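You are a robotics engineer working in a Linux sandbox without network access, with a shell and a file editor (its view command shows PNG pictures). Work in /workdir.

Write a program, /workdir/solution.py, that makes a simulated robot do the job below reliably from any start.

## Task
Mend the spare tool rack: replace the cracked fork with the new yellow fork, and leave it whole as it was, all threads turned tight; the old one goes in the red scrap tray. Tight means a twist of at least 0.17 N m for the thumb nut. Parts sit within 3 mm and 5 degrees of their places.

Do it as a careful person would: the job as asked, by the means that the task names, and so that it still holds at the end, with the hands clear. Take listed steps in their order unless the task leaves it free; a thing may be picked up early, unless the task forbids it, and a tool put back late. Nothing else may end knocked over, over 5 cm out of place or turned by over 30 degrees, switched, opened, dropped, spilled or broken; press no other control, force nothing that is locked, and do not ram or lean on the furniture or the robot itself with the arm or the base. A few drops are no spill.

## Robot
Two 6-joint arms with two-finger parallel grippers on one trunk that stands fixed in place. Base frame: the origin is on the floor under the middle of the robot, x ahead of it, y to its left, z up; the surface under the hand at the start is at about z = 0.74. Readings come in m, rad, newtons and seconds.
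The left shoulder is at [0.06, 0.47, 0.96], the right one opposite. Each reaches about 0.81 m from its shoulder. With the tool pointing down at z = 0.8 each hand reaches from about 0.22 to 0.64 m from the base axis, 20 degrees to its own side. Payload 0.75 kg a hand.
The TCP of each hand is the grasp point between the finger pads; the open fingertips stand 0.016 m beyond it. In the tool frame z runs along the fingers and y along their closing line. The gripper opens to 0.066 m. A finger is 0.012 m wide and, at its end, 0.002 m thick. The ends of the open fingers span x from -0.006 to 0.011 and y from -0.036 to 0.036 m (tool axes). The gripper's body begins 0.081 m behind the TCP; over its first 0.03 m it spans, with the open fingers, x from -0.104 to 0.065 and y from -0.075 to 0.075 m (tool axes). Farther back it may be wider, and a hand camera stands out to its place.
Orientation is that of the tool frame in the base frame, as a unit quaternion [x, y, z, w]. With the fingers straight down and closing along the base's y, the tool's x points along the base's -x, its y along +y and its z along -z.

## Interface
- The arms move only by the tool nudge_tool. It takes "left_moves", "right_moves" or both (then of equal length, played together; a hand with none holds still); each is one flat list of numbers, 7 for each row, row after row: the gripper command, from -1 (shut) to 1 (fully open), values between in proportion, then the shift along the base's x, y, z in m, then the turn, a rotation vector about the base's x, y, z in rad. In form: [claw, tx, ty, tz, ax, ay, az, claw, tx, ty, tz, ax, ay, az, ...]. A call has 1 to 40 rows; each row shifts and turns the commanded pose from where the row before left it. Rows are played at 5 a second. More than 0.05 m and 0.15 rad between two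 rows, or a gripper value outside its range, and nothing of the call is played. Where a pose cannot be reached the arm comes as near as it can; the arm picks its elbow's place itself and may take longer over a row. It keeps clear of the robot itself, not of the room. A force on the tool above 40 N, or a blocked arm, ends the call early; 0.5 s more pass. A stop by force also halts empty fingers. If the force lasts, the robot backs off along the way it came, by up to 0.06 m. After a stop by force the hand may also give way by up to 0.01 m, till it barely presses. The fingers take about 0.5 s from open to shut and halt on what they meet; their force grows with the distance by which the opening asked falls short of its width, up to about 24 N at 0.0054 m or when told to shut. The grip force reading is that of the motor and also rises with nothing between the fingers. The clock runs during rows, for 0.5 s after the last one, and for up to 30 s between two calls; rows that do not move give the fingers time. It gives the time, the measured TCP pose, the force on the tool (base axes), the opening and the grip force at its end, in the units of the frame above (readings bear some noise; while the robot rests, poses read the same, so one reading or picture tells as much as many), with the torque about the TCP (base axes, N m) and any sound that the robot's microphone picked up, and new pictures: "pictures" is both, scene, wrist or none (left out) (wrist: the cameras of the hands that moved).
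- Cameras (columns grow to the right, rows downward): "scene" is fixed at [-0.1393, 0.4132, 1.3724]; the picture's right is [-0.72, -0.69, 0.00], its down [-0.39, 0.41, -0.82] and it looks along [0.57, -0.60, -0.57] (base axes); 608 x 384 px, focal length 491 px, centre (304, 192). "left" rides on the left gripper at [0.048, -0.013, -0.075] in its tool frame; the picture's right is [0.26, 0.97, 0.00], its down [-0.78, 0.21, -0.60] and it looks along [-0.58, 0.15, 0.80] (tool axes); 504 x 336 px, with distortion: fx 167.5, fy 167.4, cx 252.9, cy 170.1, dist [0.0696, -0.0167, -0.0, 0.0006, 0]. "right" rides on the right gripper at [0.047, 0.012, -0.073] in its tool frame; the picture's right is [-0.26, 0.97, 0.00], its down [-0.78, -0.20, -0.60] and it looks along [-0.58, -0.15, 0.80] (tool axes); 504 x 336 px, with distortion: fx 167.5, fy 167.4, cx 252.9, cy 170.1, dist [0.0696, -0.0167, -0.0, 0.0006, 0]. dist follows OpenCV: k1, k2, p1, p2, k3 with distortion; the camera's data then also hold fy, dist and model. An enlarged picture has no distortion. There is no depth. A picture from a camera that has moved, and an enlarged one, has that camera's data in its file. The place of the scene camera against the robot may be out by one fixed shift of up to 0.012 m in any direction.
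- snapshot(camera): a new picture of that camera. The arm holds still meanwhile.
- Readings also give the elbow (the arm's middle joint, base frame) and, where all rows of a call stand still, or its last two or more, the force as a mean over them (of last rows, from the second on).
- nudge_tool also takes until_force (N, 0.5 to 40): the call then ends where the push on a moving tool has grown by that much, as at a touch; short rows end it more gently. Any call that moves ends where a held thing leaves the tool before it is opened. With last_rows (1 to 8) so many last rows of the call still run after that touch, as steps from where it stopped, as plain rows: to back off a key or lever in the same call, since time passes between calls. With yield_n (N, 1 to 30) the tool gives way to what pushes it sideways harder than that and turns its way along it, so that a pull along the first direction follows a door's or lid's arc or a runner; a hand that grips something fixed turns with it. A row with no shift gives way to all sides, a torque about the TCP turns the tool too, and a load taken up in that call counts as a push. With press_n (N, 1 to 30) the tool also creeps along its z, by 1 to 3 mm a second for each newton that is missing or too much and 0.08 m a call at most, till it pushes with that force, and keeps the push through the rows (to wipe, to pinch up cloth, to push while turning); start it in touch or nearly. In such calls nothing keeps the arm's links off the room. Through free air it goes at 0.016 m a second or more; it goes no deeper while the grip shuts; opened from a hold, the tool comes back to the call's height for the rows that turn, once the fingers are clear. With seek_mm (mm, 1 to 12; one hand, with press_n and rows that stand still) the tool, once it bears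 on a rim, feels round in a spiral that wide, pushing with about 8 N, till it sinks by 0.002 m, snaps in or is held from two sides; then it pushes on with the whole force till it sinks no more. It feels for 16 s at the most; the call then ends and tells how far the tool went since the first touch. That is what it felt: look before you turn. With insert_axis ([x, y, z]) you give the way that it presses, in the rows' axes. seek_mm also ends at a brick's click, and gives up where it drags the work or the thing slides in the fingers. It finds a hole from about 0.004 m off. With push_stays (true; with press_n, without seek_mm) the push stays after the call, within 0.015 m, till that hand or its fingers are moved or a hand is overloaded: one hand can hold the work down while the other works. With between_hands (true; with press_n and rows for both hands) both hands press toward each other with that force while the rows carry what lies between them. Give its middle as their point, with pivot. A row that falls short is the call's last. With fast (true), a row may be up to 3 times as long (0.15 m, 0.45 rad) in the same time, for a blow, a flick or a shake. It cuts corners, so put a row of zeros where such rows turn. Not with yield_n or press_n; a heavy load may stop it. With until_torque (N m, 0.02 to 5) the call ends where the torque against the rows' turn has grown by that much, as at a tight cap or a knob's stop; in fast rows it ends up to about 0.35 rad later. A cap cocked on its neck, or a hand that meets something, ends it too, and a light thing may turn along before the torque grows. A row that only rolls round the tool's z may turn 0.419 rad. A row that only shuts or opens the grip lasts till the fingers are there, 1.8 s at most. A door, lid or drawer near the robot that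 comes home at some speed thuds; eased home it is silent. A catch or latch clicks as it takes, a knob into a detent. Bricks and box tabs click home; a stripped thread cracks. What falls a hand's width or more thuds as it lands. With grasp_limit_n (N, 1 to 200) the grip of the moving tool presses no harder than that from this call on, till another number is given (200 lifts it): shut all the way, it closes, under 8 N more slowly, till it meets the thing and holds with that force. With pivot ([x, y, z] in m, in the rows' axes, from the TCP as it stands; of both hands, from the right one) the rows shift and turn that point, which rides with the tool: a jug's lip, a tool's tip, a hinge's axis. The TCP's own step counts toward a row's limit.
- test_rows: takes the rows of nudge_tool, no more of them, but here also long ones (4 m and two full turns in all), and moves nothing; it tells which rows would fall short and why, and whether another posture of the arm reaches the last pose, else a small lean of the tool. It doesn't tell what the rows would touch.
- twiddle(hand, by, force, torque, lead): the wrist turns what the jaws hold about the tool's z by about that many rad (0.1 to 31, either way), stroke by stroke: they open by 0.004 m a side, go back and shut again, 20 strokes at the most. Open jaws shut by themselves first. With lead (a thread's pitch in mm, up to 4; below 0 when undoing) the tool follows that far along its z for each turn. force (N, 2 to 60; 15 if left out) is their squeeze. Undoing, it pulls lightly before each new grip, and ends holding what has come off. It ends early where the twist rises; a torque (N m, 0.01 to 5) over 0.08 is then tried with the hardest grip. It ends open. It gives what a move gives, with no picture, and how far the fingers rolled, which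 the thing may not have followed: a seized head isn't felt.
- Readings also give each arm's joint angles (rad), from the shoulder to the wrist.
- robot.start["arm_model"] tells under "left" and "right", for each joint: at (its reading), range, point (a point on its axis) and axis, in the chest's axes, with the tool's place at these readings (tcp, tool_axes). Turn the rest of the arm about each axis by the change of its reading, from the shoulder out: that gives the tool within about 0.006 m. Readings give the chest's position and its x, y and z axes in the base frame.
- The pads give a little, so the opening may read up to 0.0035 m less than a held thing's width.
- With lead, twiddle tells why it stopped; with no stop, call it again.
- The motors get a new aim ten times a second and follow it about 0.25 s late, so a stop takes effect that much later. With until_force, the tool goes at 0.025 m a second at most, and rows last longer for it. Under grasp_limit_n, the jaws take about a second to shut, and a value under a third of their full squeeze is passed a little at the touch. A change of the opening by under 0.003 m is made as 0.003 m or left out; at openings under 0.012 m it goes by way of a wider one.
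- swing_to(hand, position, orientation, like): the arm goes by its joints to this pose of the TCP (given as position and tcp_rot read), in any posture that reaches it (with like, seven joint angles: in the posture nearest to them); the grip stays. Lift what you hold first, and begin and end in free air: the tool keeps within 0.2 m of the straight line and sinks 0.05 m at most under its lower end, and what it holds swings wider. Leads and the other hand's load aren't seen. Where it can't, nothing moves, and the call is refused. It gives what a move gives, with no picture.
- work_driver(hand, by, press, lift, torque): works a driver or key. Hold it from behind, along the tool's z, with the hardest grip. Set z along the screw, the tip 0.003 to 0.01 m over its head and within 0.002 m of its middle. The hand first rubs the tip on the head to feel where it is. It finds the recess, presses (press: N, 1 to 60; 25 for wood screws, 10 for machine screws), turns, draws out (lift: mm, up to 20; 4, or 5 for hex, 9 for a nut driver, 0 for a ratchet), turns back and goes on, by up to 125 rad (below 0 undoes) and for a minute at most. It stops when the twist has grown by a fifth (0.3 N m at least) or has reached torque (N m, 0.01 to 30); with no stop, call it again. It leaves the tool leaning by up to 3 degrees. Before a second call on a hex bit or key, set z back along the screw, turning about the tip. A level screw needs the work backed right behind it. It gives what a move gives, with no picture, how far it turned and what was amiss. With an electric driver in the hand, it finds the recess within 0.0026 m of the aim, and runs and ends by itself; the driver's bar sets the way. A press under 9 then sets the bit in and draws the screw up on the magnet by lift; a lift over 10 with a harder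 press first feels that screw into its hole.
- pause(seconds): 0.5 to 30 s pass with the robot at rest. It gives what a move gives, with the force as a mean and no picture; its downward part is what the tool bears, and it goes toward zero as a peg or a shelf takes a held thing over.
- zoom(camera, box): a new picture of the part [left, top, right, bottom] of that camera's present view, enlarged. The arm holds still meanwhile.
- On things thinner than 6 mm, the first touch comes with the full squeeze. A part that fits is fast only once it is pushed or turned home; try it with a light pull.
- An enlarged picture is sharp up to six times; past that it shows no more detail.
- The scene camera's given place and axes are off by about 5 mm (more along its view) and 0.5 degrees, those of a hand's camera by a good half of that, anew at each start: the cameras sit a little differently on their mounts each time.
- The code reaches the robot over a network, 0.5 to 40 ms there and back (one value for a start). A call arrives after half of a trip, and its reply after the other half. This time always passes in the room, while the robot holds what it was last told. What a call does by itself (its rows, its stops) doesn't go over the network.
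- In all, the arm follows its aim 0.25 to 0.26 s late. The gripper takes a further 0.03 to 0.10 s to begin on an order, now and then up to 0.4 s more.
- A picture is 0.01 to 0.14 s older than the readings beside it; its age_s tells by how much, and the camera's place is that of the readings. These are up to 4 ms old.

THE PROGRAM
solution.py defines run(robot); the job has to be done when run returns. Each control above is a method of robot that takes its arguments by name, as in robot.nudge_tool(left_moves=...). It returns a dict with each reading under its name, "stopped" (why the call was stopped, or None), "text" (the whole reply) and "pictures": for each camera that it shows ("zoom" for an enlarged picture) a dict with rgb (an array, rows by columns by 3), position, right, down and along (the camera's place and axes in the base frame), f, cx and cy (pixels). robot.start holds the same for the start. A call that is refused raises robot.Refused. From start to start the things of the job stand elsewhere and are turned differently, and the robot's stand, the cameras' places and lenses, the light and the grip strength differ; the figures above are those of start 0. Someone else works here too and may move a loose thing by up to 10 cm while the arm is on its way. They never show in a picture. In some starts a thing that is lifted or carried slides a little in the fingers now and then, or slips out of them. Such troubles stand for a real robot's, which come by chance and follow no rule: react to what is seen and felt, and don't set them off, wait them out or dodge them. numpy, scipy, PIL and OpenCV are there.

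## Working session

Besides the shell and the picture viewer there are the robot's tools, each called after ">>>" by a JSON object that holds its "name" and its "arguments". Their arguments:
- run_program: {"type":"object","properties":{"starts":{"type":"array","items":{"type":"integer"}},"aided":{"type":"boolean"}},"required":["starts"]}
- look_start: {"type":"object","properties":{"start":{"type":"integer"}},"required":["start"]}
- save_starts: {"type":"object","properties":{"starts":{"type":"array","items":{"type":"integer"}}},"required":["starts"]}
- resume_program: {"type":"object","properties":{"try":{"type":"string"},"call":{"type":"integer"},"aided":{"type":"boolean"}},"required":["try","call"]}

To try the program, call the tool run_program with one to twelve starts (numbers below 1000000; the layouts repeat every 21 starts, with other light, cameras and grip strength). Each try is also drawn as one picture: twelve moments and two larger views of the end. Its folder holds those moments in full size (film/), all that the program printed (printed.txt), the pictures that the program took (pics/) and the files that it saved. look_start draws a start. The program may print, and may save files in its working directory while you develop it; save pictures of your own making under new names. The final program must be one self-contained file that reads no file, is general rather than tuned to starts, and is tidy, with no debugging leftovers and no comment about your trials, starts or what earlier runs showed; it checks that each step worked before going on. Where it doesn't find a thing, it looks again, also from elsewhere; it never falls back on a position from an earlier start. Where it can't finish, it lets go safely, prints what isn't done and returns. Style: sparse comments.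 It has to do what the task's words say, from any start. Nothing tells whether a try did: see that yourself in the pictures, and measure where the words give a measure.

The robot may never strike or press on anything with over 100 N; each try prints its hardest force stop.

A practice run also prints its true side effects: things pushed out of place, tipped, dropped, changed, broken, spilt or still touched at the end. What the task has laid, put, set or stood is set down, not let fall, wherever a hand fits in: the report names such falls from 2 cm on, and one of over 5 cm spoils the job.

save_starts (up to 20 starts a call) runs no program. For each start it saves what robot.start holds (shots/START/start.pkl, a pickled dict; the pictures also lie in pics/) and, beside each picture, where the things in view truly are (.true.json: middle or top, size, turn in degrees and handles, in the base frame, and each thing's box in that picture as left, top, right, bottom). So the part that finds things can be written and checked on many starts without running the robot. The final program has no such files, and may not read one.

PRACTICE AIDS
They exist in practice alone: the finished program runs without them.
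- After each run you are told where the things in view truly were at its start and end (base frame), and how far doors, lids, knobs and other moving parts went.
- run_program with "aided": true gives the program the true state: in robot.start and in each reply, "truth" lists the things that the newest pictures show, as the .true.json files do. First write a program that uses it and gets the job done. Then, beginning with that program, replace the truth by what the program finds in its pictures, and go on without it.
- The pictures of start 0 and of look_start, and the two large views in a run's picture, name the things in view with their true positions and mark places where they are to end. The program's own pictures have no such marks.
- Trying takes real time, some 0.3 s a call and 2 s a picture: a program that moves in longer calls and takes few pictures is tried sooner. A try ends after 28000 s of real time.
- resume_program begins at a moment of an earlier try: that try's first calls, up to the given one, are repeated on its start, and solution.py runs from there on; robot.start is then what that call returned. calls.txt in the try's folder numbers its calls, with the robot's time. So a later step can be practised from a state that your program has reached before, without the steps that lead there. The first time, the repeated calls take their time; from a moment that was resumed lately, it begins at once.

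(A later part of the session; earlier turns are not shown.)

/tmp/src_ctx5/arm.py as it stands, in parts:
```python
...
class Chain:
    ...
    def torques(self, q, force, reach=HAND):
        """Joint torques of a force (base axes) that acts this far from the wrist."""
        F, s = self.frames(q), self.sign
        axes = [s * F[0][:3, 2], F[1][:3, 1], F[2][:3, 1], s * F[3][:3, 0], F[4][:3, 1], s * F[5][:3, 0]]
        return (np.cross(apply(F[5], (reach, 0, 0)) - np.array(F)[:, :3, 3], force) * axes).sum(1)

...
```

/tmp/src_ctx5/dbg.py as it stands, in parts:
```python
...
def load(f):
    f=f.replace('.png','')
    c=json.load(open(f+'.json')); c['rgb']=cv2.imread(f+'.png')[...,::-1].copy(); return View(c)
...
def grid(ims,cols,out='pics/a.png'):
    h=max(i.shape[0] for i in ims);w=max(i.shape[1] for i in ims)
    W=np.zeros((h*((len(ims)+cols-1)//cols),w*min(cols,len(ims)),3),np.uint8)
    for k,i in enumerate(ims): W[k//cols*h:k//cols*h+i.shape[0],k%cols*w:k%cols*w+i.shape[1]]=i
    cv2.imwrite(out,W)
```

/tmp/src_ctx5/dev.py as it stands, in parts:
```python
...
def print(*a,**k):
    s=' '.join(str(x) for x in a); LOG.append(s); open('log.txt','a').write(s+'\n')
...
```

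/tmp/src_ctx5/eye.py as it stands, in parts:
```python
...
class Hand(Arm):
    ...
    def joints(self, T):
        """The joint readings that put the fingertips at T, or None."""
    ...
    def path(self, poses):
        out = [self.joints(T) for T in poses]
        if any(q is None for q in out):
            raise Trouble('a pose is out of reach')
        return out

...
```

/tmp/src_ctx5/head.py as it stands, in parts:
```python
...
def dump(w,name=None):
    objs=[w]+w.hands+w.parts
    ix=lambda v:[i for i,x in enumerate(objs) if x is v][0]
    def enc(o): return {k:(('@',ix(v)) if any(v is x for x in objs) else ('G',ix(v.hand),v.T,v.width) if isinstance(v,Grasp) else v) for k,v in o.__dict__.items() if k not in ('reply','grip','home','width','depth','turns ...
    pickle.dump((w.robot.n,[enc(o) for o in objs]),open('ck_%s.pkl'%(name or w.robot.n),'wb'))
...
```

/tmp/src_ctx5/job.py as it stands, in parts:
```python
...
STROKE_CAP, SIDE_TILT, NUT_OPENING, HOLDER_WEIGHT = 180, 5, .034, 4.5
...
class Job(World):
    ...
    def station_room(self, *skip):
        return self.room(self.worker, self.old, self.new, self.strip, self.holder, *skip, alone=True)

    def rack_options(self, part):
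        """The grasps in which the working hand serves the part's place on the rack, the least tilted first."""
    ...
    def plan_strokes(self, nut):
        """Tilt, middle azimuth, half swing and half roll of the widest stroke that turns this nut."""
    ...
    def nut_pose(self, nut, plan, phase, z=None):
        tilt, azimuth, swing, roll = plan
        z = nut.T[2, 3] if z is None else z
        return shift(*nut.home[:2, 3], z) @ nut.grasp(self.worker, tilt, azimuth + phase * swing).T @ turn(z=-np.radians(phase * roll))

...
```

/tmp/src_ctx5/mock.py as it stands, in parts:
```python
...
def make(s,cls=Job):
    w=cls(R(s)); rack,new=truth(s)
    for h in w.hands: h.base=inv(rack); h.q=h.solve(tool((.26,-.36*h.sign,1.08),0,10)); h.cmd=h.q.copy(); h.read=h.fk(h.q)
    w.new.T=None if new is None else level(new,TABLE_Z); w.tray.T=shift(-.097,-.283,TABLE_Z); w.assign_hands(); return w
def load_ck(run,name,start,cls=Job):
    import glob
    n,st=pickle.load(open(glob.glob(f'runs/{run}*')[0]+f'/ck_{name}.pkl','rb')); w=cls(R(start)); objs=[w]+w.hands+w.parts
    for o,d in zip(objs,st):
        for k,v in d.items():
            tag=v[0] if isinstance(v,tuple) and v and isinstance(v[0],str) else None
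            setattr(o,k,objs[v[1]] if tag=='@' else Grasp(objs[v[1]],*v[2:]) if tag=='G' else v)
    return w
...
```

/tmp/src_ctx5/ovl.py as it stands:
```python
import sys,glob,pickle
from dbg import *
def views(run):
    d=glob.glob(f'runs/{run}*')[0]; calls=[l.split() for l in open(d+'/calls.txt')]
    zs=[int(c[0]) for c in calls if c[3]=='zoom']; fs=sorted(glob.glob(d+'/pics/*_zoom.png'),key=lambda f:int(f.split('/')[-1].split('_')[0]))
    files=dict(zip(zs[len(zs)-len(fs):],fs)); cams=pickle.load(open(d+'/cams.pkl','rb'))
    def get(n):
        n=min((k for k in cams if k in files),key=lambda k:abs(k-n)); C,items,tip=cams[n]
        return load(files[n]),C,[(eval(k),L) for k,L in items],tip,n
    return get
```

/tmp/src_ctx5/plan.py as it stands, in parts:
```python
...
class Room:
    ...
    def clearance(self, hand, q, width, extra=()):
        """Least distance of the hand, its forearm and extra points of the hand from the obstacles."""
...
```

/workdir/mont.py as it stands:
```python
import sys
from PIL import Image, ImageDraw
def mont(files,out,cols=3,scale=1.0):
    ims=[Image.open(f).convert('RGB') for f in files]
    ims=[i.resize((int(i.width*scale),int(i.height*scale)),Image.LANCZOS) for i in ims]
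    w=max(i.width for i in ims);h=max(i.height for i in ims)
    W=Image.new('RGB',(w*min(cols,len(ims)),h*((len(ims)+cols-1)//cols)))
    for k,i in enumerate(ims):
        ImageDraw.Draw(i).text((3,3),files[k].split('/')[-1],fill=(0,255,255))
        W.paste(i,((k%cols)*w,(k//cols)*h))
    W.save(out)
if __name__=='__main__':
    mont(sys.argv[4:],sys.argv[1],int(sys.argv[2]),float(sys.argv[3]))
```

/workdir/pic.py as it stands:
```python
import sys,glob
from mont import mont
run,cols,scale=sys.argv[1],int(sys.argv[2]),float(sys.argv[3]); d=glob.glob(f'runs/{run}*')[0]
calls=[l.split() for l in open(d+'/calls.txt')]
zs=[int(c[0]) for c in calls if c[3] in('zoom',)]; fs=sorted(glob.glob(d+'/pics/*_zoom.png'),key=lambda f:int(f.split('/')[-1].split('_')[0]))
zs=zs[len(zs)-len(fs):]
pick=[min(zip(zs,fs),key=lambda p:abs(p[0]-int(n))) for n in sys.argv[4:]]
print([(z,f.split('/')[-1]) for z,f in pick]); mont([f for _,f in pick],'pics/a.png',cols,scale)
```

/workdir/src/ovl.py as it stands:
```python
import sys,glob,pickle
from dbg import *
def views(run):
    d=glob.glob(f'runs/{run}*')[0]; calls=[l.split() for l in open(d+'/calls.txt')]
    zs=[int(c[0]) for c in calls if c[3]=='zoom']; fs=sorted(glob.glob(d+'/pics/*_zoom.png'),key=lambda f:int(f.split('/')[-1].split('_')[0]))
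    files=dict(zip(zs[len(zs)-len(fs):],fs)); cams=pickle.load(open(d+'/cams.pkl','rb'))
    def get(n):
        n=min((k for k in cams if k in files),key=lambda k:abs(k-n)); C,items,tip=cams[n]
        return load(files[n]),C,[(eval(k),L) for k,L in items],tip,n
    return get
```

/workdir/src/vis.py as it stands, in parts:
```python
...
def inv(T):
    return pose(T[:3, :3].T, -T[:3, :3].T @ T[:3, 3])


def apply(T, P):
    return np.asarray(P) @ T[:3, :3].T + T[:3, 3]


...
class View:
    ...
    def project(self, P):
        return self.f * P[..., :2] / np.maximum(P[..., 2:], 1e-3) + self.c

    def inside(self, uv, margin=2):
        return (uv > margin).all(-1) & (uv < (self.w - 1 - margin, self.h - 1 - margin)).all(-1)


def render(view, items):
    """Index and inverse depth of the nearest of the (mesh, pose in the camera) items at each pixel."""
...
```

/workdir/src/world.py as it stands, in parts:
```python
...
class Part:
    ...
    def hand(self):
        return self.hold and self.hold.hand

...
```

```bash
cd /workdir; export OMP_NUM_THREADS=1; cat > /tmp/t5.py <<'E'
import sys; sys.path.insert(0,'src')
from mock import *
for s in (0,1,5,6,7,15,17,16):
    w=make(s); t=time.process_time()
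    print(s,w.worker.name,[np.array(w.plan_strokes(n)) for n in w.nuts],'%.1f'%(time.process_time()-t),[round(np.degrees(np.arccos(-g.T[2,2]))) for g in w.rack_options(w.new)])
E
python3 /tmp/t5.py; grep -n "=== tighten" runs/026_start9/log.txt runs/026_start1/log.txt;  awk '/=== tighten/{c++} c==1' runs/026_start9/log.txt | grep -v "turned\|look\|measure" | cut -c1-150 | sed -n 1,75p
```

```text
0 right [array([34., 51., 57.,  9.]), array([16. , 48. , 60. , 18.4])] 1.9 [20, 26, 32, 38]
1 left [array([  4., -30.,  90.,   0.]), array([  4., -30.,  90.,   0.])] 0.2 [12, 18, 24, 30]
5 left [array([  4., -30.,  90.,   0.]), array([ 10. , -42. ,  54. ,  30.1])] 1.5 [12, 18, 24, 30]
6 right [array([ 4., 30., 90.,  0.]), array([ 4., 30., 90.,  0.])] 0.2 [12, 18, 24, 30]
7 right [array([36. , 45. , 39. ,  8.5]), array([20. , 27. ,  9. , 14.8])] 1.1 [32, 38]
15 left [array([  4., -30.,  90.,   0.]), array([ 14. , -48. ,  66. ,  21.1])] 1.6 [12, 18, 24, 30]
17 right [array([24. , 48. , 72. , 12.4]), array([ 4., 30., 90.,  0.])] 1.4 [12, 18, 24, 30]
16 left [array([  4., -30.,  90.,   0.]), array([  4., -30.,  90.,   0.])] 0.2 [12, 18, 24, 30]
runs/026_start9/log.txt:317:=== tighten_thumb call 863 t 1633
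runs/026_start9/log.txt:411:=== tighten_thumb call 1042 t 2009
runs/026_start1/log.txt:180:=== tighten_thumb call 501 t 1105
runs/026_start1/log.txt:392:=== tighten_thumb call 724 t 1534
=== tighten_thumb call 863 t 1633
877  1654 ready     [-0.2 -0.3  0.8] [ 0.2 -0.1 -0.3] w34.4
879  1663 ready     [-0.6 -0.5 -0.3] [0.4 0.2 0.3] w33.9
882  1674 ready     [-0.7 -1.3  0.2] [ 0.   0.1 -0.2] w33.9
887  1688 ready     [-1.4 -2.3 -5.4] [-0.3 -0.   0.1] w33.9
892  1701 ready     [-2.1 -0.8 -6.3] [-0.3  0.6 -0.3] w33.6
897  1714 ready     [-0.7 -1.1 -3.5] [-0.   0.1  0.1] w33.6
902  1728 ready     [-2.3 -2.1 -9.1] [-0.4  0.9 -0.3] w33.6
907  1742 ready     [-1.8 -2.1 -3.1] [-0.7 -0.1  0.6] w33.6
912  1755 ready     [-2.5 -1.2 -3. ] [-0.1  0.1  0.5] w33.6
917  1769 ready     [-0.9 -4.5 -6.3] [-0.6  0.2 -0. ] w33.6
922  1782 ready     [-0.4 -0.7 -1.9] [-0.1  0.   0.1] w33.6
927  1796 ready     [-0.9 -2.1 -3. ] [-0.4  0.4 -0.3] w33.6
932  1809 ready     [-1.9 -0.8 -2.8] [-0.1  0.7 -0.3] w33.6
937  1822 ready     [-0.5 -1.1 -4. ] [-0.   0.1  0.1] w33.6
942  1836 ready     [-1.5 -0.2 -3.3] [-0.1  0.3  0.3] w33.6
947  1849 ready     [-0.5 -1.4 -3.9] [-0.1  0.3 -0.2] w33.6
952  1863 ready     [-1.3 -1.2 -4.3] [-0.5  0.5 -0.4] w33.6
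957  1876 ready     [-0.5 -1.3 -3.8] [-0.2 -0.1  0.5] w33.6
958  1878 twist -0.12 [-0.1 -2.3 -3.9] [-0.3  0.4 -0.6] w19.6
959  1879 twist -0.10 [-0.3 -2.3 -4.2] [-0.2  0.3 -0.6] w19.6
960  1880 twist -0.12 [-0.9 -2.2 -4.3] [-0.4  0.3 -0.7] w19.6
961  1882 twist -0.06 [-1.2 -2.3 -4. ] [-0.5  0.3 -0.2] w19.6
962  1883 twist -0.00 [-1.3 -2.1 -4. ] [-0.7  0.2 -0.5] w19.6
963  1884 twist 0.08 [-1.9 -1.7 -3.7] [-0.3  0.2 -0.7] w19.3
964  1886 twist 0.03 [-1.8 -1.4 -3.5] [-0.6  0.2 -0.2] w19.3
965  1887 twist 0.04 [-1.7 -1.4 -3.7] [-0.8 -0.1 -0.6] w19.3
966  1888 twist 0.11 [-1.8 -0.9 -3.4] [-1.   0.1 -0.4] w19.3
967  1890 twist 0.22 [-1.6 -0.6 -3.3] [-1.3  0.1 -0.2] w19.3
968  1891 twist 0.31 [-1.7 -0.5 -3.4] [-1.3 -0.2 -0.3] w19.6
969  1893 twist 0.35 [-1.6 -0.4 -3.1] [-1.2  0.1 -0.2] w19.6
970  1894 twist 0.38 [-1.6 -0.2 -2.8] [-1.2 -0.4  0.3] w19.6
971  1895 true      [0. 0. 0.] [0. 0. 0.] w19.6 | [ 0. 22. 24.] [0. 0. 0.] | ['[ 0. 22. 25.] yaw 113 tilt 0']
976  1904 ready     [ 0.1 -3.2 -4.6] [-0.5  0.  -0.4] w33.6
977  1906 twist -0.13 [-0.  -3.4 -4.5] [-0.5  0.3 -1.1] w19.6
978  1907 twist -0.08 [-0.3 -3.5 -4.7] [-0.6  0.4 -0.7] w19.6
979  1909 twist 0.02 [-1.2 -3.3 -4.9] [-0.4  0.4 -0.5] w19.6
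980  1910 twist 0.31 [-0.9 -2.5 -4.8] [-0.8 -0.2  0.4] w19.9
981  1911 twist 0.22 [-1.1 -2.1 -4.2] [-0.8 -0.3 -0.2] w19.6
982  1912 true      [0. 0. 0.] [0. 0. 0.] w19.6 | [ 0. 22. 24.] [0. 0. 0.] | ['[ 0. 22. 25.] yaw 82 tilt 0']
=== start_nut_thumb call 986 t 1916
1004  1961 down      [ 1.1  0.5 -0.7] [ 0.1  0.  -0.3] w34.4 | [-181.7 -154.4  -98.5] [-0.   0.  39.4] | ['[-179. -155.  -98.] yaw 157 tilt 0']
1009  1966 lift      [ 0.  -0.3 -0.6] [-0.2  0.2 -0.4] w19.6
1010  1966 held      [-0.5 -0.1 -0.6] [-0.2  0.1 -0.4] w19.6 | [-182.7 -154.8  -87.4] [-0.2  0.2 39. ] | ['[-180. -156.  -86.] yaw 156 tilt 0']
1027  1993 over      [-0.5 -0.5 -2.7] [ 0.   0.1 -0.3] w19.6 | [ -0.5 -22.5  36.3] [ 0.   0.1 -9.4] | ['[ -1. -23.  38.] yaw 107 tilt 0']
1032  1999 probe     [  0.9   0.6 -10.6] [ 0.2 -0.7 -0.3] w19.6 | [  0.9 -21.4  28.4] [ 0.2 -0.7 -9.4] | ['[  0. -22.  30.] yaw 106 tilt 0']
1035  2002 pulled    [-0.3 -0.1  0.4] [ 0.1  0.1 -0.7] w19.6 | [  0.4 -22.2  28.8] [ -0.   -0.5 -34.7] | ['[  0. -22.  30.] yaw 80 tilt 0']
1037  2004 pulled    [-0.6 -0.2  0.7] [ 0.   0.4 -0.5] w19.6 | [  0.1 -22.3  29.1] [ -0.2  -0.3 -34.5] | ['[  0. -22.  30.] yaw 80 tilt 0']
```

```bash
cd /workdir; export OMP_NUM_THREADS=1; cat > /tmp/t6.py <<'E'
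import sys; sys.path.insert(0,'src')
from mock import *
for s in map(int,sys.argv[1:]):
  w=make(s); hand=w.worker
  for nut in w.nuts:
    room=w.station_room(nut); print('start',s,'nut',nut.home[1,3]); azs=np.arange(-48,127,6)
    print('    ',' '.join('%3d'%a for a in azs))
    for tilt in range(8,58,4):
        row=[]
        for a in azs:
            T=w.nut_pose(nut,(tilt,a*hand.sign,0,0),0,nut.home[2,3]); q=hand.joints(T)
            if q is None: row.append('  .'); continue
            c=room.clearance(hand,q,NUT_OPENING); row.append('  x' if c<.0065 else '%3d'%(100*(q[2]-.5)))
        print('%3d '%tilt,' '.join(row))
E
python3 /tmp/t6.py 7 0
```

```text
start 7 nut 0.022
     -48 -42 -36 -30 -24 -18 -12  -6   0   6  12  18  24  30  36  42  48  54  60  66  72  78  84  90  96 102 108 114 120 126
  8    .   .   .   .   .   .   .   .   .   .   .   .   .   .   .   .   .   .   .   .   .   .   .   .   .   .   .   .   .   .
 12    .   .   .   .   .   .   .   .   .   .   .   .   .   .   .   .   .   .   .   .   .   .   .   .   .   .   .   .   .   .
 16    .   .   .   .   .   .   .   .   .   .   .   .   .   .   .   .   .   .   .   .   .   .   .   .   .   .   .   .   .   .
 20    .   .   .   .   .   .   .   .   .   .   .   .   .   .   .   .   .   .   .   .   .   .   .   .   .   .   .   .   .   .
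 24    .   .   .   .   .   .   .   .   .   .   .   .   .   .   .   1   2   0   .   .   .   .   .   .   .   .   .   .   .   .
 28    .   .   .   .   .   .   .   .   .   .   .   2  11  17  21  23  24  23  20  16   9   .   .   .   .   .   .   .   .   .
 32    .   .   .   .   .   .   .   .   .   .  10  20  28  33  36  38  39  38  36  32  26  19   8   .   .   .   .   .   .   .
 36    .   .   .   .   .   .   .   .   .  12  25  33  40  45  48  50  51  50  48  44  39  32  22   9   .   .   .   .   .   .
 40    .   .   .   .   .   .   .   .   8  24  35  44  50  55  59  61  61  60  58  54  49  42  33  21   4   .   .   .   .   .
 44    .   .   .   .   .   .   .   .  19  33  44  53  59  64  67  69  70   x   x   x   x   x   x  31  15   .   .   .   .   .
 48    .   .   .   .   .   .   .   x  27  41  52  60  67   x   x  77   x   x   x   x   x   x   x   x   x   x   .   .   .   .
 52    .   .   .   .   .   .   .   x  33  47  58  66  73   x   x   x   x   x   x   x   x   x   x   x   x   x   .   .   .   .
 56    .   .   .   .   .   .   .   x  39  52  63  72   x   x   x   .   .   .   x   x   x   x   x   x   x   x   .   .   .   .
start 7 nut -0.022
     -48 -42 -36 -30 -24 -18 -12  -6   0   6  12  18  24  30  36  42  48  54  60  66  72  78  84  90  96 102 108 114 120 126
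  8    .   .   .   .   .   .   .   .   .   .   .   .   .   .   .   .   .   .   .   .   .   .   .   .   .   .   .   .   .   .
 12    .   .   .   .   .   .   .   .   .   .   .   .   .   .   .   .   .   .   .   .   .   .   .   .   .   .   .   .   .   .
 16    .   .   .   .   .   .   .   .   .   .   .   .   .   1   4   5   5   4   1   .   .   .   .   .   .   .   .   .   .   .
 20    .   .   .   .   .   .   .   .   .   1  10  16  20  23  25   x   x   x   x   x   x   x   0   .   .   .   .   .   .   .
 24    .   .   .   .   .   .   .   .  10  19  26  31  36  38   x   x   x   x   x   x   x   x  18   9   .   .   .   .   .   .
 28    .   .   .   .   .   .   .  12  23  32  38  44  48  51   x   x   x   x   x   x   x   x  31  22  10   .   .   .   .   .
 32    .   .   .   .   .   .   8  22  33  42  49  54  58   x   x   x   x   x   x   x   x   x   x  32  21   6   .   .   .   .
 36    .   .   .   .   .   .  17  31  42  50   x   x   x   x   x   x   x   x   x   x   x   x   x   x   x   x   .   .   .   .
 40    .   .   .   .   .   5  25  38  49   x   x   x   x   x   x   x   x   x   x   x   x   x   x   x   x   x   x   .   .   .
 44    .   .   .   .   .  12  31  44  55   x   x   x   x   x   x   x   x   x   x   x   x   x   x   x   x   x   x   .   .   .
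 48    .   .   .   .   .  17  36  49  61   x   x   x   x   x   x   x   x   x   x   x   x   x   x   x   x   x   x   .   .   .
 52    .   .   .   .   .  22  40  54  65   x   x   x   x   x   x   .   .   x   x   x   x   x   x   x   x   x   x   .   .   .
 56    .   .   .   .   .  25  43  57  69   x   x   x   x   x   x   .   .   x   x   x   x   x   x   x   x   x   x   .   .   .
start 0 nut 0.022
     -48 -42 -36 -30 -24 -18 -12  -6   0   6  12  18  24  30  36  42  48  54  60  66  72  78  84  90  96 102 108 114 120 126
  8    .   .   .   .   .   .   .   .   .   .   .   .   .   .   .   .   .   .   .   .   .   .   .   .   .   .   .   .   .   .
 12    .   .   .   .   .   .   .   .   .   .   .   .   .   .   .   .   .   .   .   .   .   .   .   .   .   .   .   .   .   .
 16    .   .   .   .   .   .   .   .   .   .   .   .   .   .   3   6   7   7   6   3   .   .   .   .   .   .   .   .   .   .
 20    .   .   .   .   .   .   .   .   .   .   3  11  17  21  25  26  27  27  26  24  21  17  11   2   .   .   .   .   .   .
 24    .   .   .   .   .   .   .   .   .  11  20  27  33  37  40  41  42  42  41  39  36  32  27  20  10   .   .   .   .   .
 28    .   .   .   .   .   .   .   .  13  24  33  39  45  49  52  54  55  55  54  51  48  44  39  32  23  12   .   .   .   .
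 32    .   .   .   .   .   .   .  10  24  34  43  49  55  59  62  64  65  65  64  62  59  54  49  42  33  23   8   .   .   .
 36    .   .   .   .   .   .   .  19  32  43  51  58  64  68  71  73  74  74  73  71  68  63  58  50  42  31  17   .   .   .
 40    .   .   .   .   .   .   x   x  39  50  59  66  72  76  79  82  83  83  82  79  76  71  65  58  49  38  24   5   .   .
 44    .   .   .   .   .   .   x   x  45  56  65  72  78  83  87  89  90   x   x   x   x   x   x  64  55  44  30  12   .   .
 48    .   .   .   .   .   .   x   x  50  61  71  78  85   x   x  96   x   x   x   x   x   x   x   x   x   x   x   x   .   .
 52    .   .   .   .   .   .   x   x  55  66  75  83  90   x   x   x   .   .   x   x   x   x   x   x   x   x   x   x   .   .
 56    .   .   .   .   .   .   x   x  58  70  80  88   x   x   x   x   .   .   x   x   x   x   x   x   x   x   x   x   .   .
start 0 nut -0.022
     -48 -42 -36 -30 -24 -18 -12  -6   0   6  12  18  24  30  36  42  48  54  60  66  72  78  84  90  96 102 108 114 120 126
  8    .   .   .   .   .   .   .   .   .   .   3   6   8  10  11  12  12  12  11  10   8   6   3   .   .   .   .   .   .   .
 12    .   .   .   .   .   .   0   7  13  18  21  24  27  29  30  31  31  31  30  29  27  24  21  18  13   8   1   .   .   .
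 16    .   .   .   .   .   3  13  20  26  31  35  38  41  43  44  45  45  45  44  43  41  38  35  31  26  20  13   4   .   .
 20    .   .   .   .   0  12  22  29  36  41  46  49  52  55  56   x   x   x   x   x   x   x  46  41  36  30  22  13   0   .
 24    .   .   .   .   7  19  29  37  44  50  55  59  62  65   x   x   x   x   x   x   x   x  55  50  44  38  30  20   7   .
 28    .   .   .   .  12  25  36  44  52  58  63  68  72  74   x   x   x   x   x   x   x   x  64  58  52  45  36  26  13   .
 32    .   .   .   .  17  30  41  51  58  65  71  76  80   x   x   x   x   x   x   x   x   x   x  65  59  51  42  31  17   .
 36    .   .   .   .  20  35  46  56  64  72   x   x   x   x   x   x   x   x   x   x   x   x   x   x   x   x   x  35  21   0
 40    .   .   .   2  23  38  50  61  70   x   x   x   x   x   x   x   x   x   x   x   x   x   x   x   x   x   x  39  24   x
 44    .   .   .   4  26  41  54  65  74   x   x   x   x   x   x   x   x   x   x   x   x   x   x   x   x   x   x  42   x   x
 48    .   .   .   x  28  44  57  69  78   x   x   x   x   x   x   x   .   x   x   x   x   x   x   x   x   x   x   x   x   x
 52    .   .   .   x  29  46  60  72  82   x   x   x   x   x   x   .   .   .   x   x   x   x   x   x   x   x   x   x   x   x
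 56    .   .   .   x   x  48  62  74  85   x   x   x   x   x   x   x   .   x   x   x   x   x   x   x   x   x   x   x   x   x
```

```bash
cd /workdir; awk '/=== unscrew/{c++} c>=1' runs/026_start9/log.txt | grep  "ready\|turned\|===" | cut -c1-75 | awk '{printf "%s %s%s%s%s%s %s | ", $1,substr($3,1,1),$4,$5,$6,$7,$NF; if (NR%4==0) print ""}' | head -75 | cut -c1-200; sed -n 897,906p runs/026_start9/calls.txt | cut -c1-200
```

```text
=== c88t183 183 | 105 r[0.2-1.3-0.4] w33.9 | 106 t[-0.2-0.3-0.5][ w21.3 | 107 r[-0.5-0.70.4][-0.1 w34.2 | 
108 t[-0.3-0.80.3][ w21.0 | 109 r[0.-0.8-0.9] w34.2 | 110 t[-0.3-0.1-0.7][ w19.9 | 114 r[0.5-0.5-0. w33.9 | 
115 t[-0.20.60.2][ w19.9 | 116 r[0.4-0.7-0.2] w33.9 | 117 t[-0.10.10.3][ w19.9 | 121 r[0.7-0.2-3. w33.9 | 
122 t[-0.20.6-2.8][ w19.9 | 126 r[1.20.22.5][ w33.9 | 127 t[-0.31.51.6][ w19.6 | 128 r[-0.1-0.30.1][ w33.6 | 
129 t[-0.3-0.20.2][ w19.9 | 130 r[0.8-1.20.5] w33.9 | 131 t[-0.10.70.6][ w19.9 | 135 r[2.2.2.9][ w33.9 | 
136 t[-0.22.62.8][ w19.6 | 140 r[0.3-1.1-4.6] w33.6 | 141 t[0.-0.3-3.6] w19.9 | 145 r[-0.9-0.5-4.6][0.1 w33.9 | 
146 t[0.-1.-3.7] w19.9 | 147 r[0.9-0.30.8] w33.9 | 148 t[-0.10.60.9][ w19.9 | 149 r[-0.5-0.90.9][ w33.9 | 
150 t[-0.2-0.31.2][ w19.9 | 151 r[0.6-0.61.1] w33.9 | 152 t[-0.30.31.3][ w19.9 | 153 r[0.1-1.1.1] w33.9 | 
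154 t[-0.3-0.11.3][ w19.9 | 158 r[-0.3-1.7-0.8][ w33.9 | 159 t[-0.2-1.1-0.7][ w19.9 | 163 r[-1.5-1.6-3.9][-0.1 w33.9 | 
164 t[-0.1-2.1-3.7][ w19.9 | 168 r[0.7-1.1-2.1] w33.9 | 169 t[-0.2-0.1-2.1][ w19.9 | 173 r[1.-0.0.2] w33.9 | 
174 t[-0.40.70.5][ w19.9 | 178 r[-0.2-3.5-1.2][-0.1 w33.9 | 179 t[0.1-1.8-1.5] w19.9 | 182 r[0.9-0.8-0.7] w33.9 | 
183 t[-0.50.7-0.9][ w19.9 | 184 r[0.7-0.3-0.8] w33.9 | 185 t[-0.30.9-1.3][ w19.9 | 189 r[0.3-0.81.2] w33.9 | 
190 t[-0.21.11.] w19.6 | 194 r[-0.2-1.9-3.5][ w33.6 | 195 t[-0.4-0.3-2.4][0.3 w19.6 | === c200t477 477 | 
=== c214t510 510 | 236 r[1.0.43.4][ w34.4 | 237 t[0.20.62.4][ w21.0 | 241 r[-0.70.9-1.2][-0.1 w33.9 | 
242 t[-0.2-0.1-1.4][ w20.4 | 243 r[-0.1-1.2-0.5][ w34.4 | 244 t[-0.5-0.6-0.9][ w19.9 | 248 r[1.2-0.11. w33.9 | 
249 t[0.0.31.1][ w19.9 | 253 r[1.0.33.8][ w33.9 | 254 t[0.0.3.][ w19.6 | 258 r[-1.-1.1.4][ w33.6 | 
259 t[-0.8-0.80.9][ w19.6 | 261 r[1.20.80.2][ w33.6 | 262 t[0.61.20.9][ w19.9 | 266 r[0.50.42.8][ w33.9 | 
267 t[-0.7-0.71.7][ w19.6 | 271 r[-0.6-0.6-1.1][-0.2 w33.6 | 272 t[-1.-1.-1.7][ w19.9 | 276 r[0.42.20.5][ w33.9 | 
277 t[-0.1-0.30.1][ w19.9 | 280 r[0.8-0.6-0.6] w33.9 | 281 t[-0.-0.1-0.] w19.9 | 285 r[1.30.4-1.1] w33.9 | 
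286 t[0.10.3-0.1] w19.9 | 290 r[1.30.70.3][ w33.9 | 291 t[-0.20.10.7][ w19.9 | 294 r[0.5-1.10.2] w33.9 | 
295 t[-0.3-0.60.7][ w19.6 | 299 r[-1.20.4-2.2][ w33.6 | 300 t[-0.7-0.7-1.8][ w19.9 | 301 r[-1.3-0.0.1][ w33.9 | 
302 t[-1.5-1.7-1.3][ w19.9 | 305 r[-0.7-0.7-0.3][-0.2 w33.9 | 306 t[-1.-1.4-0.8][ w19.9 | 307 r[-1.2-0.30.2][-0. w33.9 | 
308 t[-0.6-0.90.] w19.6 | 312 r[-2.8-0.30.1][-0.5 w33.6 | 313 t[-1.5-1.8-1.4][ w19.9 | 314 r[-0.4-1.-0.3][-0.1 w33.9 | 
315 t[-0.2-0.2-0.2][ w19.9 | 318 r[0.0.6-0.3] w33.9 | 319 t[0.10.5-0.3] w19.9 | 323 r[-1.5-1.-5.2][-0.3 w33.9 | 
324 t[-1.2-1.9-5.9][ w19.6 | 327 r[0.6-0.51. w33.6 | 328 t[0.0.10.9][ w19.6 | 329 r[-0.4-0.0.6][ w33.6 | 
330 t[-0.5-0.40.4][ w19.6 | 334 r[-0.6-0.1.5][ w33.6 | 335 t[-0.6-0.80.8][ w19.6 | 337 r[0.4-1.2-0.4] w33.6 | 
338 t[-0.7-0.8-2.3][ w19.9 | 342 r[-0.-1.3-1.6][-0.3 w33.9 | 343 t[-0.7-1.-2.8][ w19.9 | 346 r[0.8-0.2-0.6] w33.9 | 
347 t[0.30.40.5][ w19.9 | 349 r[-0.6-0.4-0.5][-0. w33.9 | 350 t[-0.9-1.-0.8][ w19.9 | 354 r[-0.41.0.1][ w33.9 | 
355 t[-0.6-0.2-0.4][ w19.9 | 359 r[-0.60.20.2][ w33.9 | 360 t[-0.8-1.1-1.2][ w19.9 | 364 r[0.-0.30.3] w33.9 | 
365 t[-0.20.1.6][ w19.6 | 367 r[0.20.80.4][-0.1 w33.6 | 368 t[-0.5-0.4-0.1][ w19.6 | 370 r[0.90.60.] w33.6 | 
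371 t[-0.5-0.10.7][ w19.6 | 374 r[-0.4-0.50.6][-0.3 w33.6 | 375 t[-0.3-0.31.4][ w19.6 | 377 r[-0.90.70.7][ w33.6 | 
378 t[-0.8-1.1-1.2][ w19.9 | 380 r[-0.60.6-0.] w33.9 | 381 t[-0.7-0.7-0.6][ w19.9 | 384 r[-0.9-0.3-0.2][-0.2 w33.9 | 
385 t[-1.6-1.4-2.1][ w19.9 | 387 r[-0.30.0.8][-0.2 w33.9 | 388 t[-0.9-0.9-0.5][ w19.6 | 391 r[0.-1.1-0.1] w33.6 | 
392 t[-0.6-0.5-1.1][ w19.9 | 396 r[0.7-0.43. w33.9 | 397 t[-0.2-0.11.6][ w19.6 | 401 r[-1.1.10.1][ w33.6 | 
402 t[-1.1-1.2-1.4][ w19.9 | 404 r[-0.81.10.4][ w33.9 | 405 t[-0.6-0.9-1.5][ w19.9 | 409 r[1.30.80.2][ w33.9 | 
410 t[-0.1-0.-0.5][ w19.9 | 437 r[-1.2-0.40.7][-0.3 w33.6 | 438 t[-1.1-1.4-0.5][ w19.9 | 442 r[-1.3-0.8-2.6][-0.3 w33.9 | 
443 t[-1.5-2.2-4.2][ w19.9 | 446 r[1.1-0.20.6] w33.9 | 447 t[-0.5-0.3-0.2][ w19.9 | 451 r[-1.8-1.9-2.9][-0.2 w33.9 | 
452 t[-2.1-2.1-2.8][-0.4 w19.3 | 456 r[-0.30.8-0.3][ w34.4 | 457 t[-0.6-0.2-0.6][ w19.6 | 461 r[-1.2-0.3-3.5][-0.2 w34.4 | 
462 t[-1.2-1.1-3.6][ w19.6 | 466 r[-0.90.5-1.4][ w33.6 | 467 t[-0.9-0.2-0.8][ w19.6 | 471 r[-1.90.3-3.3][ w34.4 | 
472 t[-1.7-1.6-3.2][-0. w19.3 | 474 r[-0.30.-0.8][ w34.2 | 475 t[-0.8-0.2-0.8][ w19.6 | 479 r[-0.6-1.9-2.3][-0.5 w33.6 | 
480 t[-1.1-0.6-1.7][ w19.6 | === c485t1056 1056 | === c502t1107 1107 | === c531t1151 1151 | 
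=== c549t1182 1182 | === c574t1222 1222 | === c590t1253 1253 | === c724t1426 1426 | 
=== c801t1537 1537 | 855 t[1.5-0.1.3] w19.6 | === c863t1633 1633 | 877 r[-0.2-0.30.8][ w34.4 | 
878 t[-0.8-0.10.1][-0.5 w19.9 | 879 r[-0.6-0.5-0.3][0.4 w33.9 | 880 t[-1.0.-1.][-0.8 w19.9 | 882 r[-0.7-1.30.2][ w33.9 | 
883 t[-1.70.-0.7][-0.7 w19.9 | 887 r[-1.4-2.3-5.4][-0.3 w33.9 | 888 t[-3.10.-4.2][-0.9 w19.6 | 892 r[-2.1-0.8-6.3][-0.3 w33.6 | 
893 t[-2.5-0.2-6.] w19.6 | 897 r[-0.7-1.1-3.5][-0. w33.6 | 898 t[-1.7-0.1-3.4][-1.2 w19.6 | 902 r[-2.3-2.1-9.1][-0.4 w33.6 | 
903 t[-1.6-0.1-5.8][-1.3 w19.6 | 907 r[-1.8-2.1-3.1][-0.7 w33.6 | 908 t[-2.5-0.3-2.9][-0.8 w19.6 | 912 r[-2.5-1.2-3.] w33.6 | 
913 t[-2.4-0.2-3.] w19.6 | 917 r[-0.9-4.5-6.3][-0.6 w33.6 | 918 t[-3.8-0.1-4.7][-1.1 w19.6 | 922 r[-0.4-0.7-1.9][-0.1 w33.6 | 
923 t[-1.1-0.2-3.2][-0.7 w19.6 | 927 r[-0.9-2.1-3.] w33.6 | 928 t[-2.70.1-3.2][-0.8 w19.6 | 932 r[-1.9-0.8-2.8][-0.1 w33.6 | 
933 t[-2.40.1-3.2][-1. w19.6 | 937 r[-0.5-1.1-4.] w33.6 | 938 t[-1.9-0.2-3.8][-1.2 w19.6 | 942 r[-1.5-0.2-3.3][-0.1 w33.6 | 
943 t[-1.4-0.2-3.] w19.6 | 947 r[-0.5-1.4-3.9][-0.1 w33.6 | 948 t[-1.6-0.-3.3][-1.3 w19.6 | 952 r[-1.3-1.2-4.3][-0.5 w33.6 | 
953 t[-1.6-0.1-2.9][-0.9 w19.6 | 957 r[-0.5-1.3-3.8][-0.2 w33.6 | 958 t[-0.1-2.3-3.9][-0.3 w19.6 | 959 t[-0.3-2.3-4.2][-0.2 w19.6 | 
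960 t[-0.9-2.2-4.3][-0.4 w19.6 | 961 t[-1.2-2.3-4.] w19.6 | 962 t[-1.3-2.1-4.] w19.6 | 963 t[-1.9-1.7-3.7][-0.3 w19.3 | 
964 t[-1.8-1.4-3.5][-0.6 w19.3 | 965 t[-1.7-1.4-3.7][-0.8 w19.3 | 966 t[-1.8-0.9-3.4][-1. w19.3 | 967 t[-1.6-0.6-3.3][-1.3 w19.3 | 
968 t[-1.7-0.5-3.4][-1.3 w19.6 | 969 t[-1.6-0.4-3.1][-1.2 w19.6 | 970 t[-1.6-0.2-2.8][-1.2 w19.6 | 976 r[0.1-3.2-4.6] w33.6 | 
977 t[-0.-3.4-4.5][-0.5 w19.6 | 978 t[-0.3-3.5-4.7][-0.6 w19.6 | 979 t[-1.2-3.3-4.9][-0.4 w19.6 | 980 t[-0.9-2.5-4.8][-0.8 w19.9 | 
981 t[-1.1-2.1-4.2][-0.8 w19.6 | === c986t1916 1916 | 1034 t[1.20.0.2][-0.1 w19.6 | === c1042t2009 2009 | 
1057 r[-0.9-0.60.4][ w33.6 | 1058 t[-0.80.1-0.2][-0.3 w19.9 | 1059 r[-0.-0.10.] w33.9 | 1060 t[-0.90.-0.5][-0.4 w19.9 | 
1064 r[1.1-1.1-1.6] w33.9 | 1065 t[0.5-0.1-1.1] w19.9 | 1068 r[0.70.31.1][ w33.9 | 1069 t[1.2-0.30.8] w19.9 | 
1073 r[0.3-0.71.1] w33.9 | 1074 t[-0.70.10.2][-0.6 w19.9 | 1078 r[0.30.31.1][ w33.9 | 1079 t[0.-0.0.6] w19.9 | 
1083 r[0.10.8-0.1] w33.9 | 1084 t[0.4-0.1-0.1] w19.9 | 1088 r[-0.-0.9-3.2][ w33.9 | 1089 t[-0.70.2-2.6][-0.7 w19.9 | 
1093 r[0.8-1.4-4. w33.9 | 1094 t[-0.60.1-3.4][-0.7 w19.9 | 1098 r[-0.3-0.4-1.1][ w33.9 | 1099 t[-0.50.2-0.7][-0.7 w19.9 | 
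1103 r[1.4-1.12.2] w33.9 | 1104 t[-0.3-0.11.3][-0.4 w19.6 | 1108 r[0.4-0.70.5] w33.6 | 1109 t[0.-0.10.2] w19.9 | 
1111 r[0.3-0.7-0.4] w33.9 | 1112 t[-0.10.-1.] w19.9 | 1116 r[2.3-0.5-0.7] w33.9 | 1117 t[0.6-0.1-1.8] w19.9 | 
1119 r[0.6-0.8-0.3] w33.9 | 1120 t[-0.1-0.-1.6][-0.5 w19.9 | 1124 r[1.1.42.2][ w33.9 | 1125 t[2.4-0.22.1] w19.9 | 
1129 r[0.4-0.3-2.2] w33.9 | 1130 t[0.0.2-2.9] w19.9 | 1134 r[0.20.6-3.2] w33.9 | 1135 t[-0.10.3-3.7][-0.9 w19.6 | 
1139 r[1.11.20.2][ w33.9 | 1140 t[1.5-0.20.4] w19.9 | 1144 r[0.5-0.9-0.7] w33.9 | 1145 t[0.0.3-1.8] w19.9 | 
1149 r[1.11.-2.3] w33.9 | 1150 t[1.80.-2. w19.9 | 1153 r[-0.30.7-0.5][ w33.9 | 1154 t[0.30.1-1. w19.9 | 
1158 r[-1.2-1.3-3.2][-0.1 w33.9 | 1159 t[-2.10.3-4.6][-0.6 w19.6 | 1163 r[2.10.1.1][ w33.6 | 1164 t[1.5-0.-0. w19.9 | 
1167 r[0.9-0.5-1.1] w33.9 | 1168 t[0.50.1-1.7] w19.9 | 1172 r[0.2-0.9-4.8] w33.9 | 1173 t[-1.70.1-5.5][-0.7 w19.6 | 
1176 r[0.4-0.8-0.9] w34.4 | 1177 t[0.40.2-1.6] w19.9 | 1181 r[0.9-0.2-1.6] w33.9 | 1182 t[0.90.3-1.6] w19.9 | 
1186 r[0.80.21.6][ w33.9 | 1187 t[1.5-0.11.4] w19.9 | 1191 r[1.72.60.7][ w33.9 | 1192 t[3.1-0.10.8] w19.9 | 
1196 r[1.41.30.1][ w33.9 | 1197 t[2.0.0.3][-0.2 w19.9 | 1201 r[2.61.35.4][ w33.9 | 1202 t[3.3-0.24.3] w19.6 | 
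1206 r[0.6-0.4-1.2] w33.6 | 1207 t[0.0.1-1.7] w19.9 | 1211 r[0.3-0.1-3. w33.9 | 1212 t[-0.40.3-3.7][-0.7 w19.6 | 
1215 r[0.40.5-0.5] w33.6 | 1216 t[-0.20.3-0.8][ w19.9 | 1217 t[-0.20.3-0.9][ w19.6 | 1218 t[-0.10.3-1.] w19.6 | 
897 1714.5 s nudge_tool
898 1718.5 s nudge_tool
899 1723.9 s nudge_tool
900 1725.2 s nudge_tool
901 1726.6 s nudge_tool
902 1727.9 s nudge_tool
903 1731.9 s nudge_tool
904 1737.2 s nudge_tool
905 1738.8 s nudge_tool
906 1740.1 s nudge_tool
```

```bash
cd /workdir; export OMP_NUM_THREADS=1; cat > /tmp/t7.py <<'E'
import sys; sys.path.insert(0,'src')
from mock import *
import glob,re
for r,s in (('026_start9',9),('026_start1',1)):
  for f in sorted(glob.glob(f'runs/{r}/ck_*'),key=lambda f:int(re.findall(r'ck_(\d+)',f)[0])):
    n=re.findall(r'ck_(.*).pkl',f)[0]; w=load_ck(r,n,s); print(n,w.worker.trim.ravel()*1000,'L %.2f'%w.worker.torques(w.worker.q,(0,0,-1),.1)[1])
E
python3 /tmp/t7.py
```

```text
33_stage_new [0. 0. 0. 0. 0. 0. 0. 0. 0. 0. 0. 0.] L 0.54
71_pull_holder_ [0. 0. 0. 0. 0. 0. 0. 0. 0. 0. 0. 0.] L 0.20
88_unscrew_thumb [0. 0. 0. 0. 0. 0. 0. 0. 0. 0. 0. 0.] L 0.20
200_park_thumb [-4.1 -4.7 12.  -1.5 -6.2  1.   0.   1.4 11.  -3.7 -5.2  6.7] L 0.62
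214_unscrew_thumb [-5.8 -1.2 11.2  2.  -6.2 -6.   0.   5.2 11.   3.3 -5.3  3.2] L 0.49
485_park_thumb [  3.   -7.4  12.   -8.5  -5.3  -6.    6.6  -6.5  12.  -11.4  -8.9  12. ] L 0.60
502_dismount_clamp [  3.   -5.7  12.   -5.  -11.6  -3.3   6.8   0.5  12.    5.7 -12.    8.5] L 0.38
531_park_clamp [ 4.9 -3.1 12.  -9.6 -4.5 -3.3  6.  -4.2  9.9 -6.1 -5.  12. ] L 0.61
549_dismount_cracked [  3.6  -3.2  12.   -6.1  -4.5 -11.6   6.   -4.2   9.9  11.4  -5.    8.5] L 0.42
574_park_cracked [ 3.6  1.2  9.9 -7.8 -0.5 -7.6  6.  -1.9  4.7  3.4 -3.6 12. ] L 0.61
590_mount_new [  3.6  -4.    9.9  -7.3 -12.   -7.6   6.   -1.9  12.    3.4  -3.6  12. ] L 0.62
724_mount_clamp [ 3.4  2.5  3.9 -4.2  5.  11.3  4.3  7.7 -2.2 -8.4  1.8 11.1] L 0.61
801_start_nut_thumb [  1.    7.    1.2  -1.7   2.1 -12.    2.8   8.8  -2.4   4.    3.1   6.1] L 0.60
863_tighten_thumb [ -0.1  -7.6   5.3   0.7 -12.    1.9   2.3   3.6  12.   -3.8 -12.    4.2] L 0.62
986_start_nut_thumb [ -0.6 -12.    9.   -5.1 -12.   -2.3   2.6  -1.2  12.    1.   -8.5  12. ] L 0.61
1042_tighten_thumb [  2.8   0.5  12.   -9.3  -7.8   1.7   4.7   0.4   4.2   3.4 -11.4  12. ] L 0.61
1445_return_holder_ [ -4.    3.6  12.  -10.  -12.    1.7  -0.5   4.7  12.  -12.  -12.   12. ] L 0.61
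1478_discard_ [ -4.    3.6  12.  -10.  -12.    1.7  -0.5   4.7  12.  -12.  -12.   12. ] L 0.20
35_pull_holder_ [0. 0. 0. 0. 0. 0. 0. 0. 0. 0. 0. 0.] L 0.42
35_stage_new [0. 0. 0. 0. 0. 0. 0. 0. 0. 0. 0. 0.] L 0.42
58_unscrew_thumb [0. 0. 0. 0. 0. 0. 0. 0. 0. 0. 0. 0.] L 0.22
118_park_thumb [  0.   -1.5   4.9  -6.6 -12.    0.    5.1   4.2   9.6   0.    1.5   8.6] L 0.54
136_unscrew_thumb [  1.6   2.    5.6  -2.3 -12.    0.    4.8   9.7   5.   -3.9  -2.    8.2] L 0.36
206_park_thumb [  2.9   5.8   1.3 -12.   -5.7   0.    7.7   4.2  -3.6  -4.7  -4.1   8.7] L 0.56
222_dismount_clamp [  3.4   3.6   2.   -8.5 -12.    0.    6.4   4.2  -1.9  -4.2  -7.6   7. ] L 0.32
250_park_clamp [  0.7  12.  -12.   -6.5 -10.   -0.3   6.4  12.   -1.9   2.8  12.    7. ] L 0.53
264_dismount_cracked [  2.   11.8 -12.   -6.5 -10.    2.2   6.4  12.   -1.9   0.5  12.    7. ] L 0.39
284_park_cracked [  1.6  12.  -12.   -3.7  -4.5   2.7   4.4  10.7  -7.4   0.6  12.    7. ] L 0.53
301_mount_new [  1.2   0.8 -12.   -2.6  -8.3   2.7   3.3  10.7  -3.5   0.6   8.5   7. ] L 0.49
368_mount_clamp [ -0.8   5.1 -12.   -3.7  -6.    1.2   4.8  11.4  -5.2   1.5  12.    8.7] L 0.53
425_start_nut_thumb [  0.8  10.8 -12.    0.6   8.    4.7   1.1  11.9 -12.    1.5  12.    4.8] L 0.53
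501_tighten_thumb [ 0.9  6.4 -9.3 -2.6 -4.   3.6  0.2  9.8  1.7 -2.5 12.  12. ] L 0.53
659_start_nut_thumb [ -7.4  -0.5  -0.3  -3.9   3.7 -12.    1.7   6.4  -1.3  11.7   5.4  12. ] L 0.53
724_tighten_thumb [ -2.8  -2.2 -12.    3.2  -8.   -9.2  -4.6  11.5   3.4  -0.2  12.    8. ] L 0.56
891_return_holder_ [ -5.9   1.5   1.2  -0.3   5.1 -11.   -4.9   2.4  -6.   12.   -1.7   8. ] L 0.56
953_discard_ [ -5.9   1.5   1.2  -0.3   5.1 -11.   -4.9   2.4  -6.   12.   -1.7   8. ] L 0.22
```

```bash
cd /workdir; export OMP_NUM_THREADS=1; grep -n "true seen" runs/027_start*/log.txt | cut -c1-220; python3 pic.py 027_start22 2 1 293 324; cp pics/a.png /tmp/a1.png; python3 pic.py 027_start6 2 1 329 352; cp pics/a.png /tmp/a2.png; python3 -c "
import cv2,numpy as np
a,b=cv2.imread('/tmp/a1.png'),cv2.imread('/tmp/a2.png'); cv2.imwrite('pics/a.png',cv2.resize(np.vstack([a,b]),None,fx=1.3,fy=1.3))"
```

```text
runs/027_start22/log.txt:86:294   445 true seen [0. 0. 0.] [0. 0. 0.] w39.5 | [-83.    0.1   4. ] [0.  0.  4.7] | ['[-83.   0.   4.] yaw 178 tilt 180']
runs/027_start22/log.txt:98:325   476 true seen [0. 0. 0.] [0. 0. 0.] w39.9 | [-57.  -0.   4.] [ 0.  0. 26.] | ['[-57.   0.   4.] yaw 168 tilt 180']
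runs/027_start35/log.txt:49: 97   192 true seen [0. 0. 0.] [0. 0. 0.] w40.0 | [-83.4   0.1   4. ] [0. 0. 4.] | ['[-83.   0.   4.] yaw 178 tilt 180']
runs/027_start35/log.txt:69:137   224 true seen [0. 0. 0.] [0. 0. 0.] w40.4 | [-56.9  -0.    4. ] [ 0.   0.  17.5] | ['[-56.   0.   4.] yaw 154 tilt 180']
runs/027_start6/log.txt:86:283   412 true seen [0. 0. 0.] [0. 0. 0.] w39.9 | [-87.1   0.8   4. ] [0.  0.  0.1] | ['[-86.   0.   4.] yaw -179 tilt 180']
runs/027_start6/log.txt:109:330   451 true seen [0. 0. 0.] [0. 0. 0.] w39.9 | [-75.1  -0.    4. ] [ 0.  0. -2.] | ['[-75.   0.   4.] yaw -180 tilt 180']
runs/027_start6/log.txt:117:353   472 true seen [0. 0. 0.] [0. 0. 0.] w39.9 | [-57.1  -0.    4. ] [  0.    0.  -23.5] | ['[-56.   0.   4.] yaw -165 tilt 180']
[(293, '330_zoom.png'), (324, '363_zoom.png')]
[(329, '368_zoom.png'), (352, '392_zoom.png')]
```

View /workdir/pics/a.png

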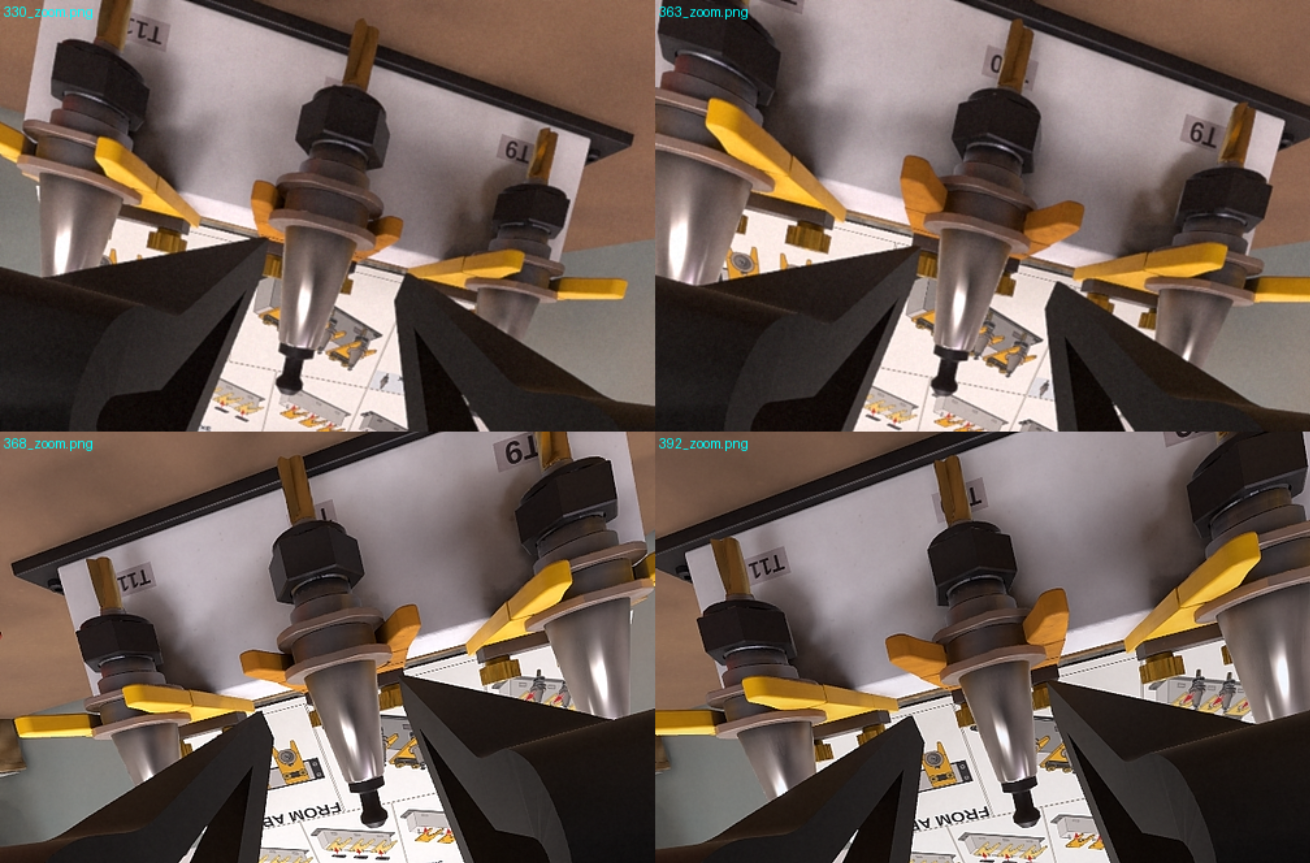

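```bash
cd /workdir; export OMP_NUM_THREADS=1; cat > /tmp/t8.py <<'E'
import sys; sys.path.insert(0,'src')
from ovl import *
out=[]
for r in ('026_start1','026_start9','026_start3','027_start5','027_start22','027_start25'):
    get=views(r); cams=pickle.load(open(glob.glob(f'runs/{r}*')[0]+'/cams.pkl','rb'))
    for n,(C,items,tip) in cams.items():
        for k,L in items:
            if k=='HOLDER[1]' and abs(L[0,3]+.057)<.001:
                P=apply(inv(C),apply(L,(-.0215,0,.01))); d=C[:3,3]-apply(L,(-.0215,0,.01))
                el=np.degrees(np.arcsin(d[2]/np.linalg.norm(d)))
                if el>30 and P[2]>0 and d[0]<0:
                    v=get(n)[0]; uv=v.project(P)
                    if v.inside(uv,40):
                        idx,_=render(v,[(eval(a),inv(C)@b) for a,b in items]); a=items[idx[int(uv[1]),int(uv[0])]][0]
                        if a.startswith('HOLDER'): out.append((v.f/P[2]/1000,el,r,n,L))
out.sort(key=lambda o:-o[0]); pickle.dump(out,open('/tmp/flats.pkl','wb')); print(len(out)); ims=[]
seen=set()
for s,el,r,n,L in out:
    if (r,int(el/10)) in seen: continue
    seen.add((r,int(el/10)))
    v,C,items,tip,n=views(r)(n); uv=v.project(apply(inv(C),apply(L,(-.01,0,.005)))); k=5/s
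    M=np.array([[k,0,160-k*uv[0]],[0,k,160-k*uv[1]]]); im=cv2.warpAffine(v.rgb[...,::-1],M,(320,320),flags=cv2.INTER_CUBIC); cv2.putText(im,'%s %d el%d %.1fpx'%(r,n,el,s),(4,14),0,.45,(255,255,0)); ims.append(im)
grid(ims[:12],4)
E
python3 /tmp/t8.py
```

```text
113
```

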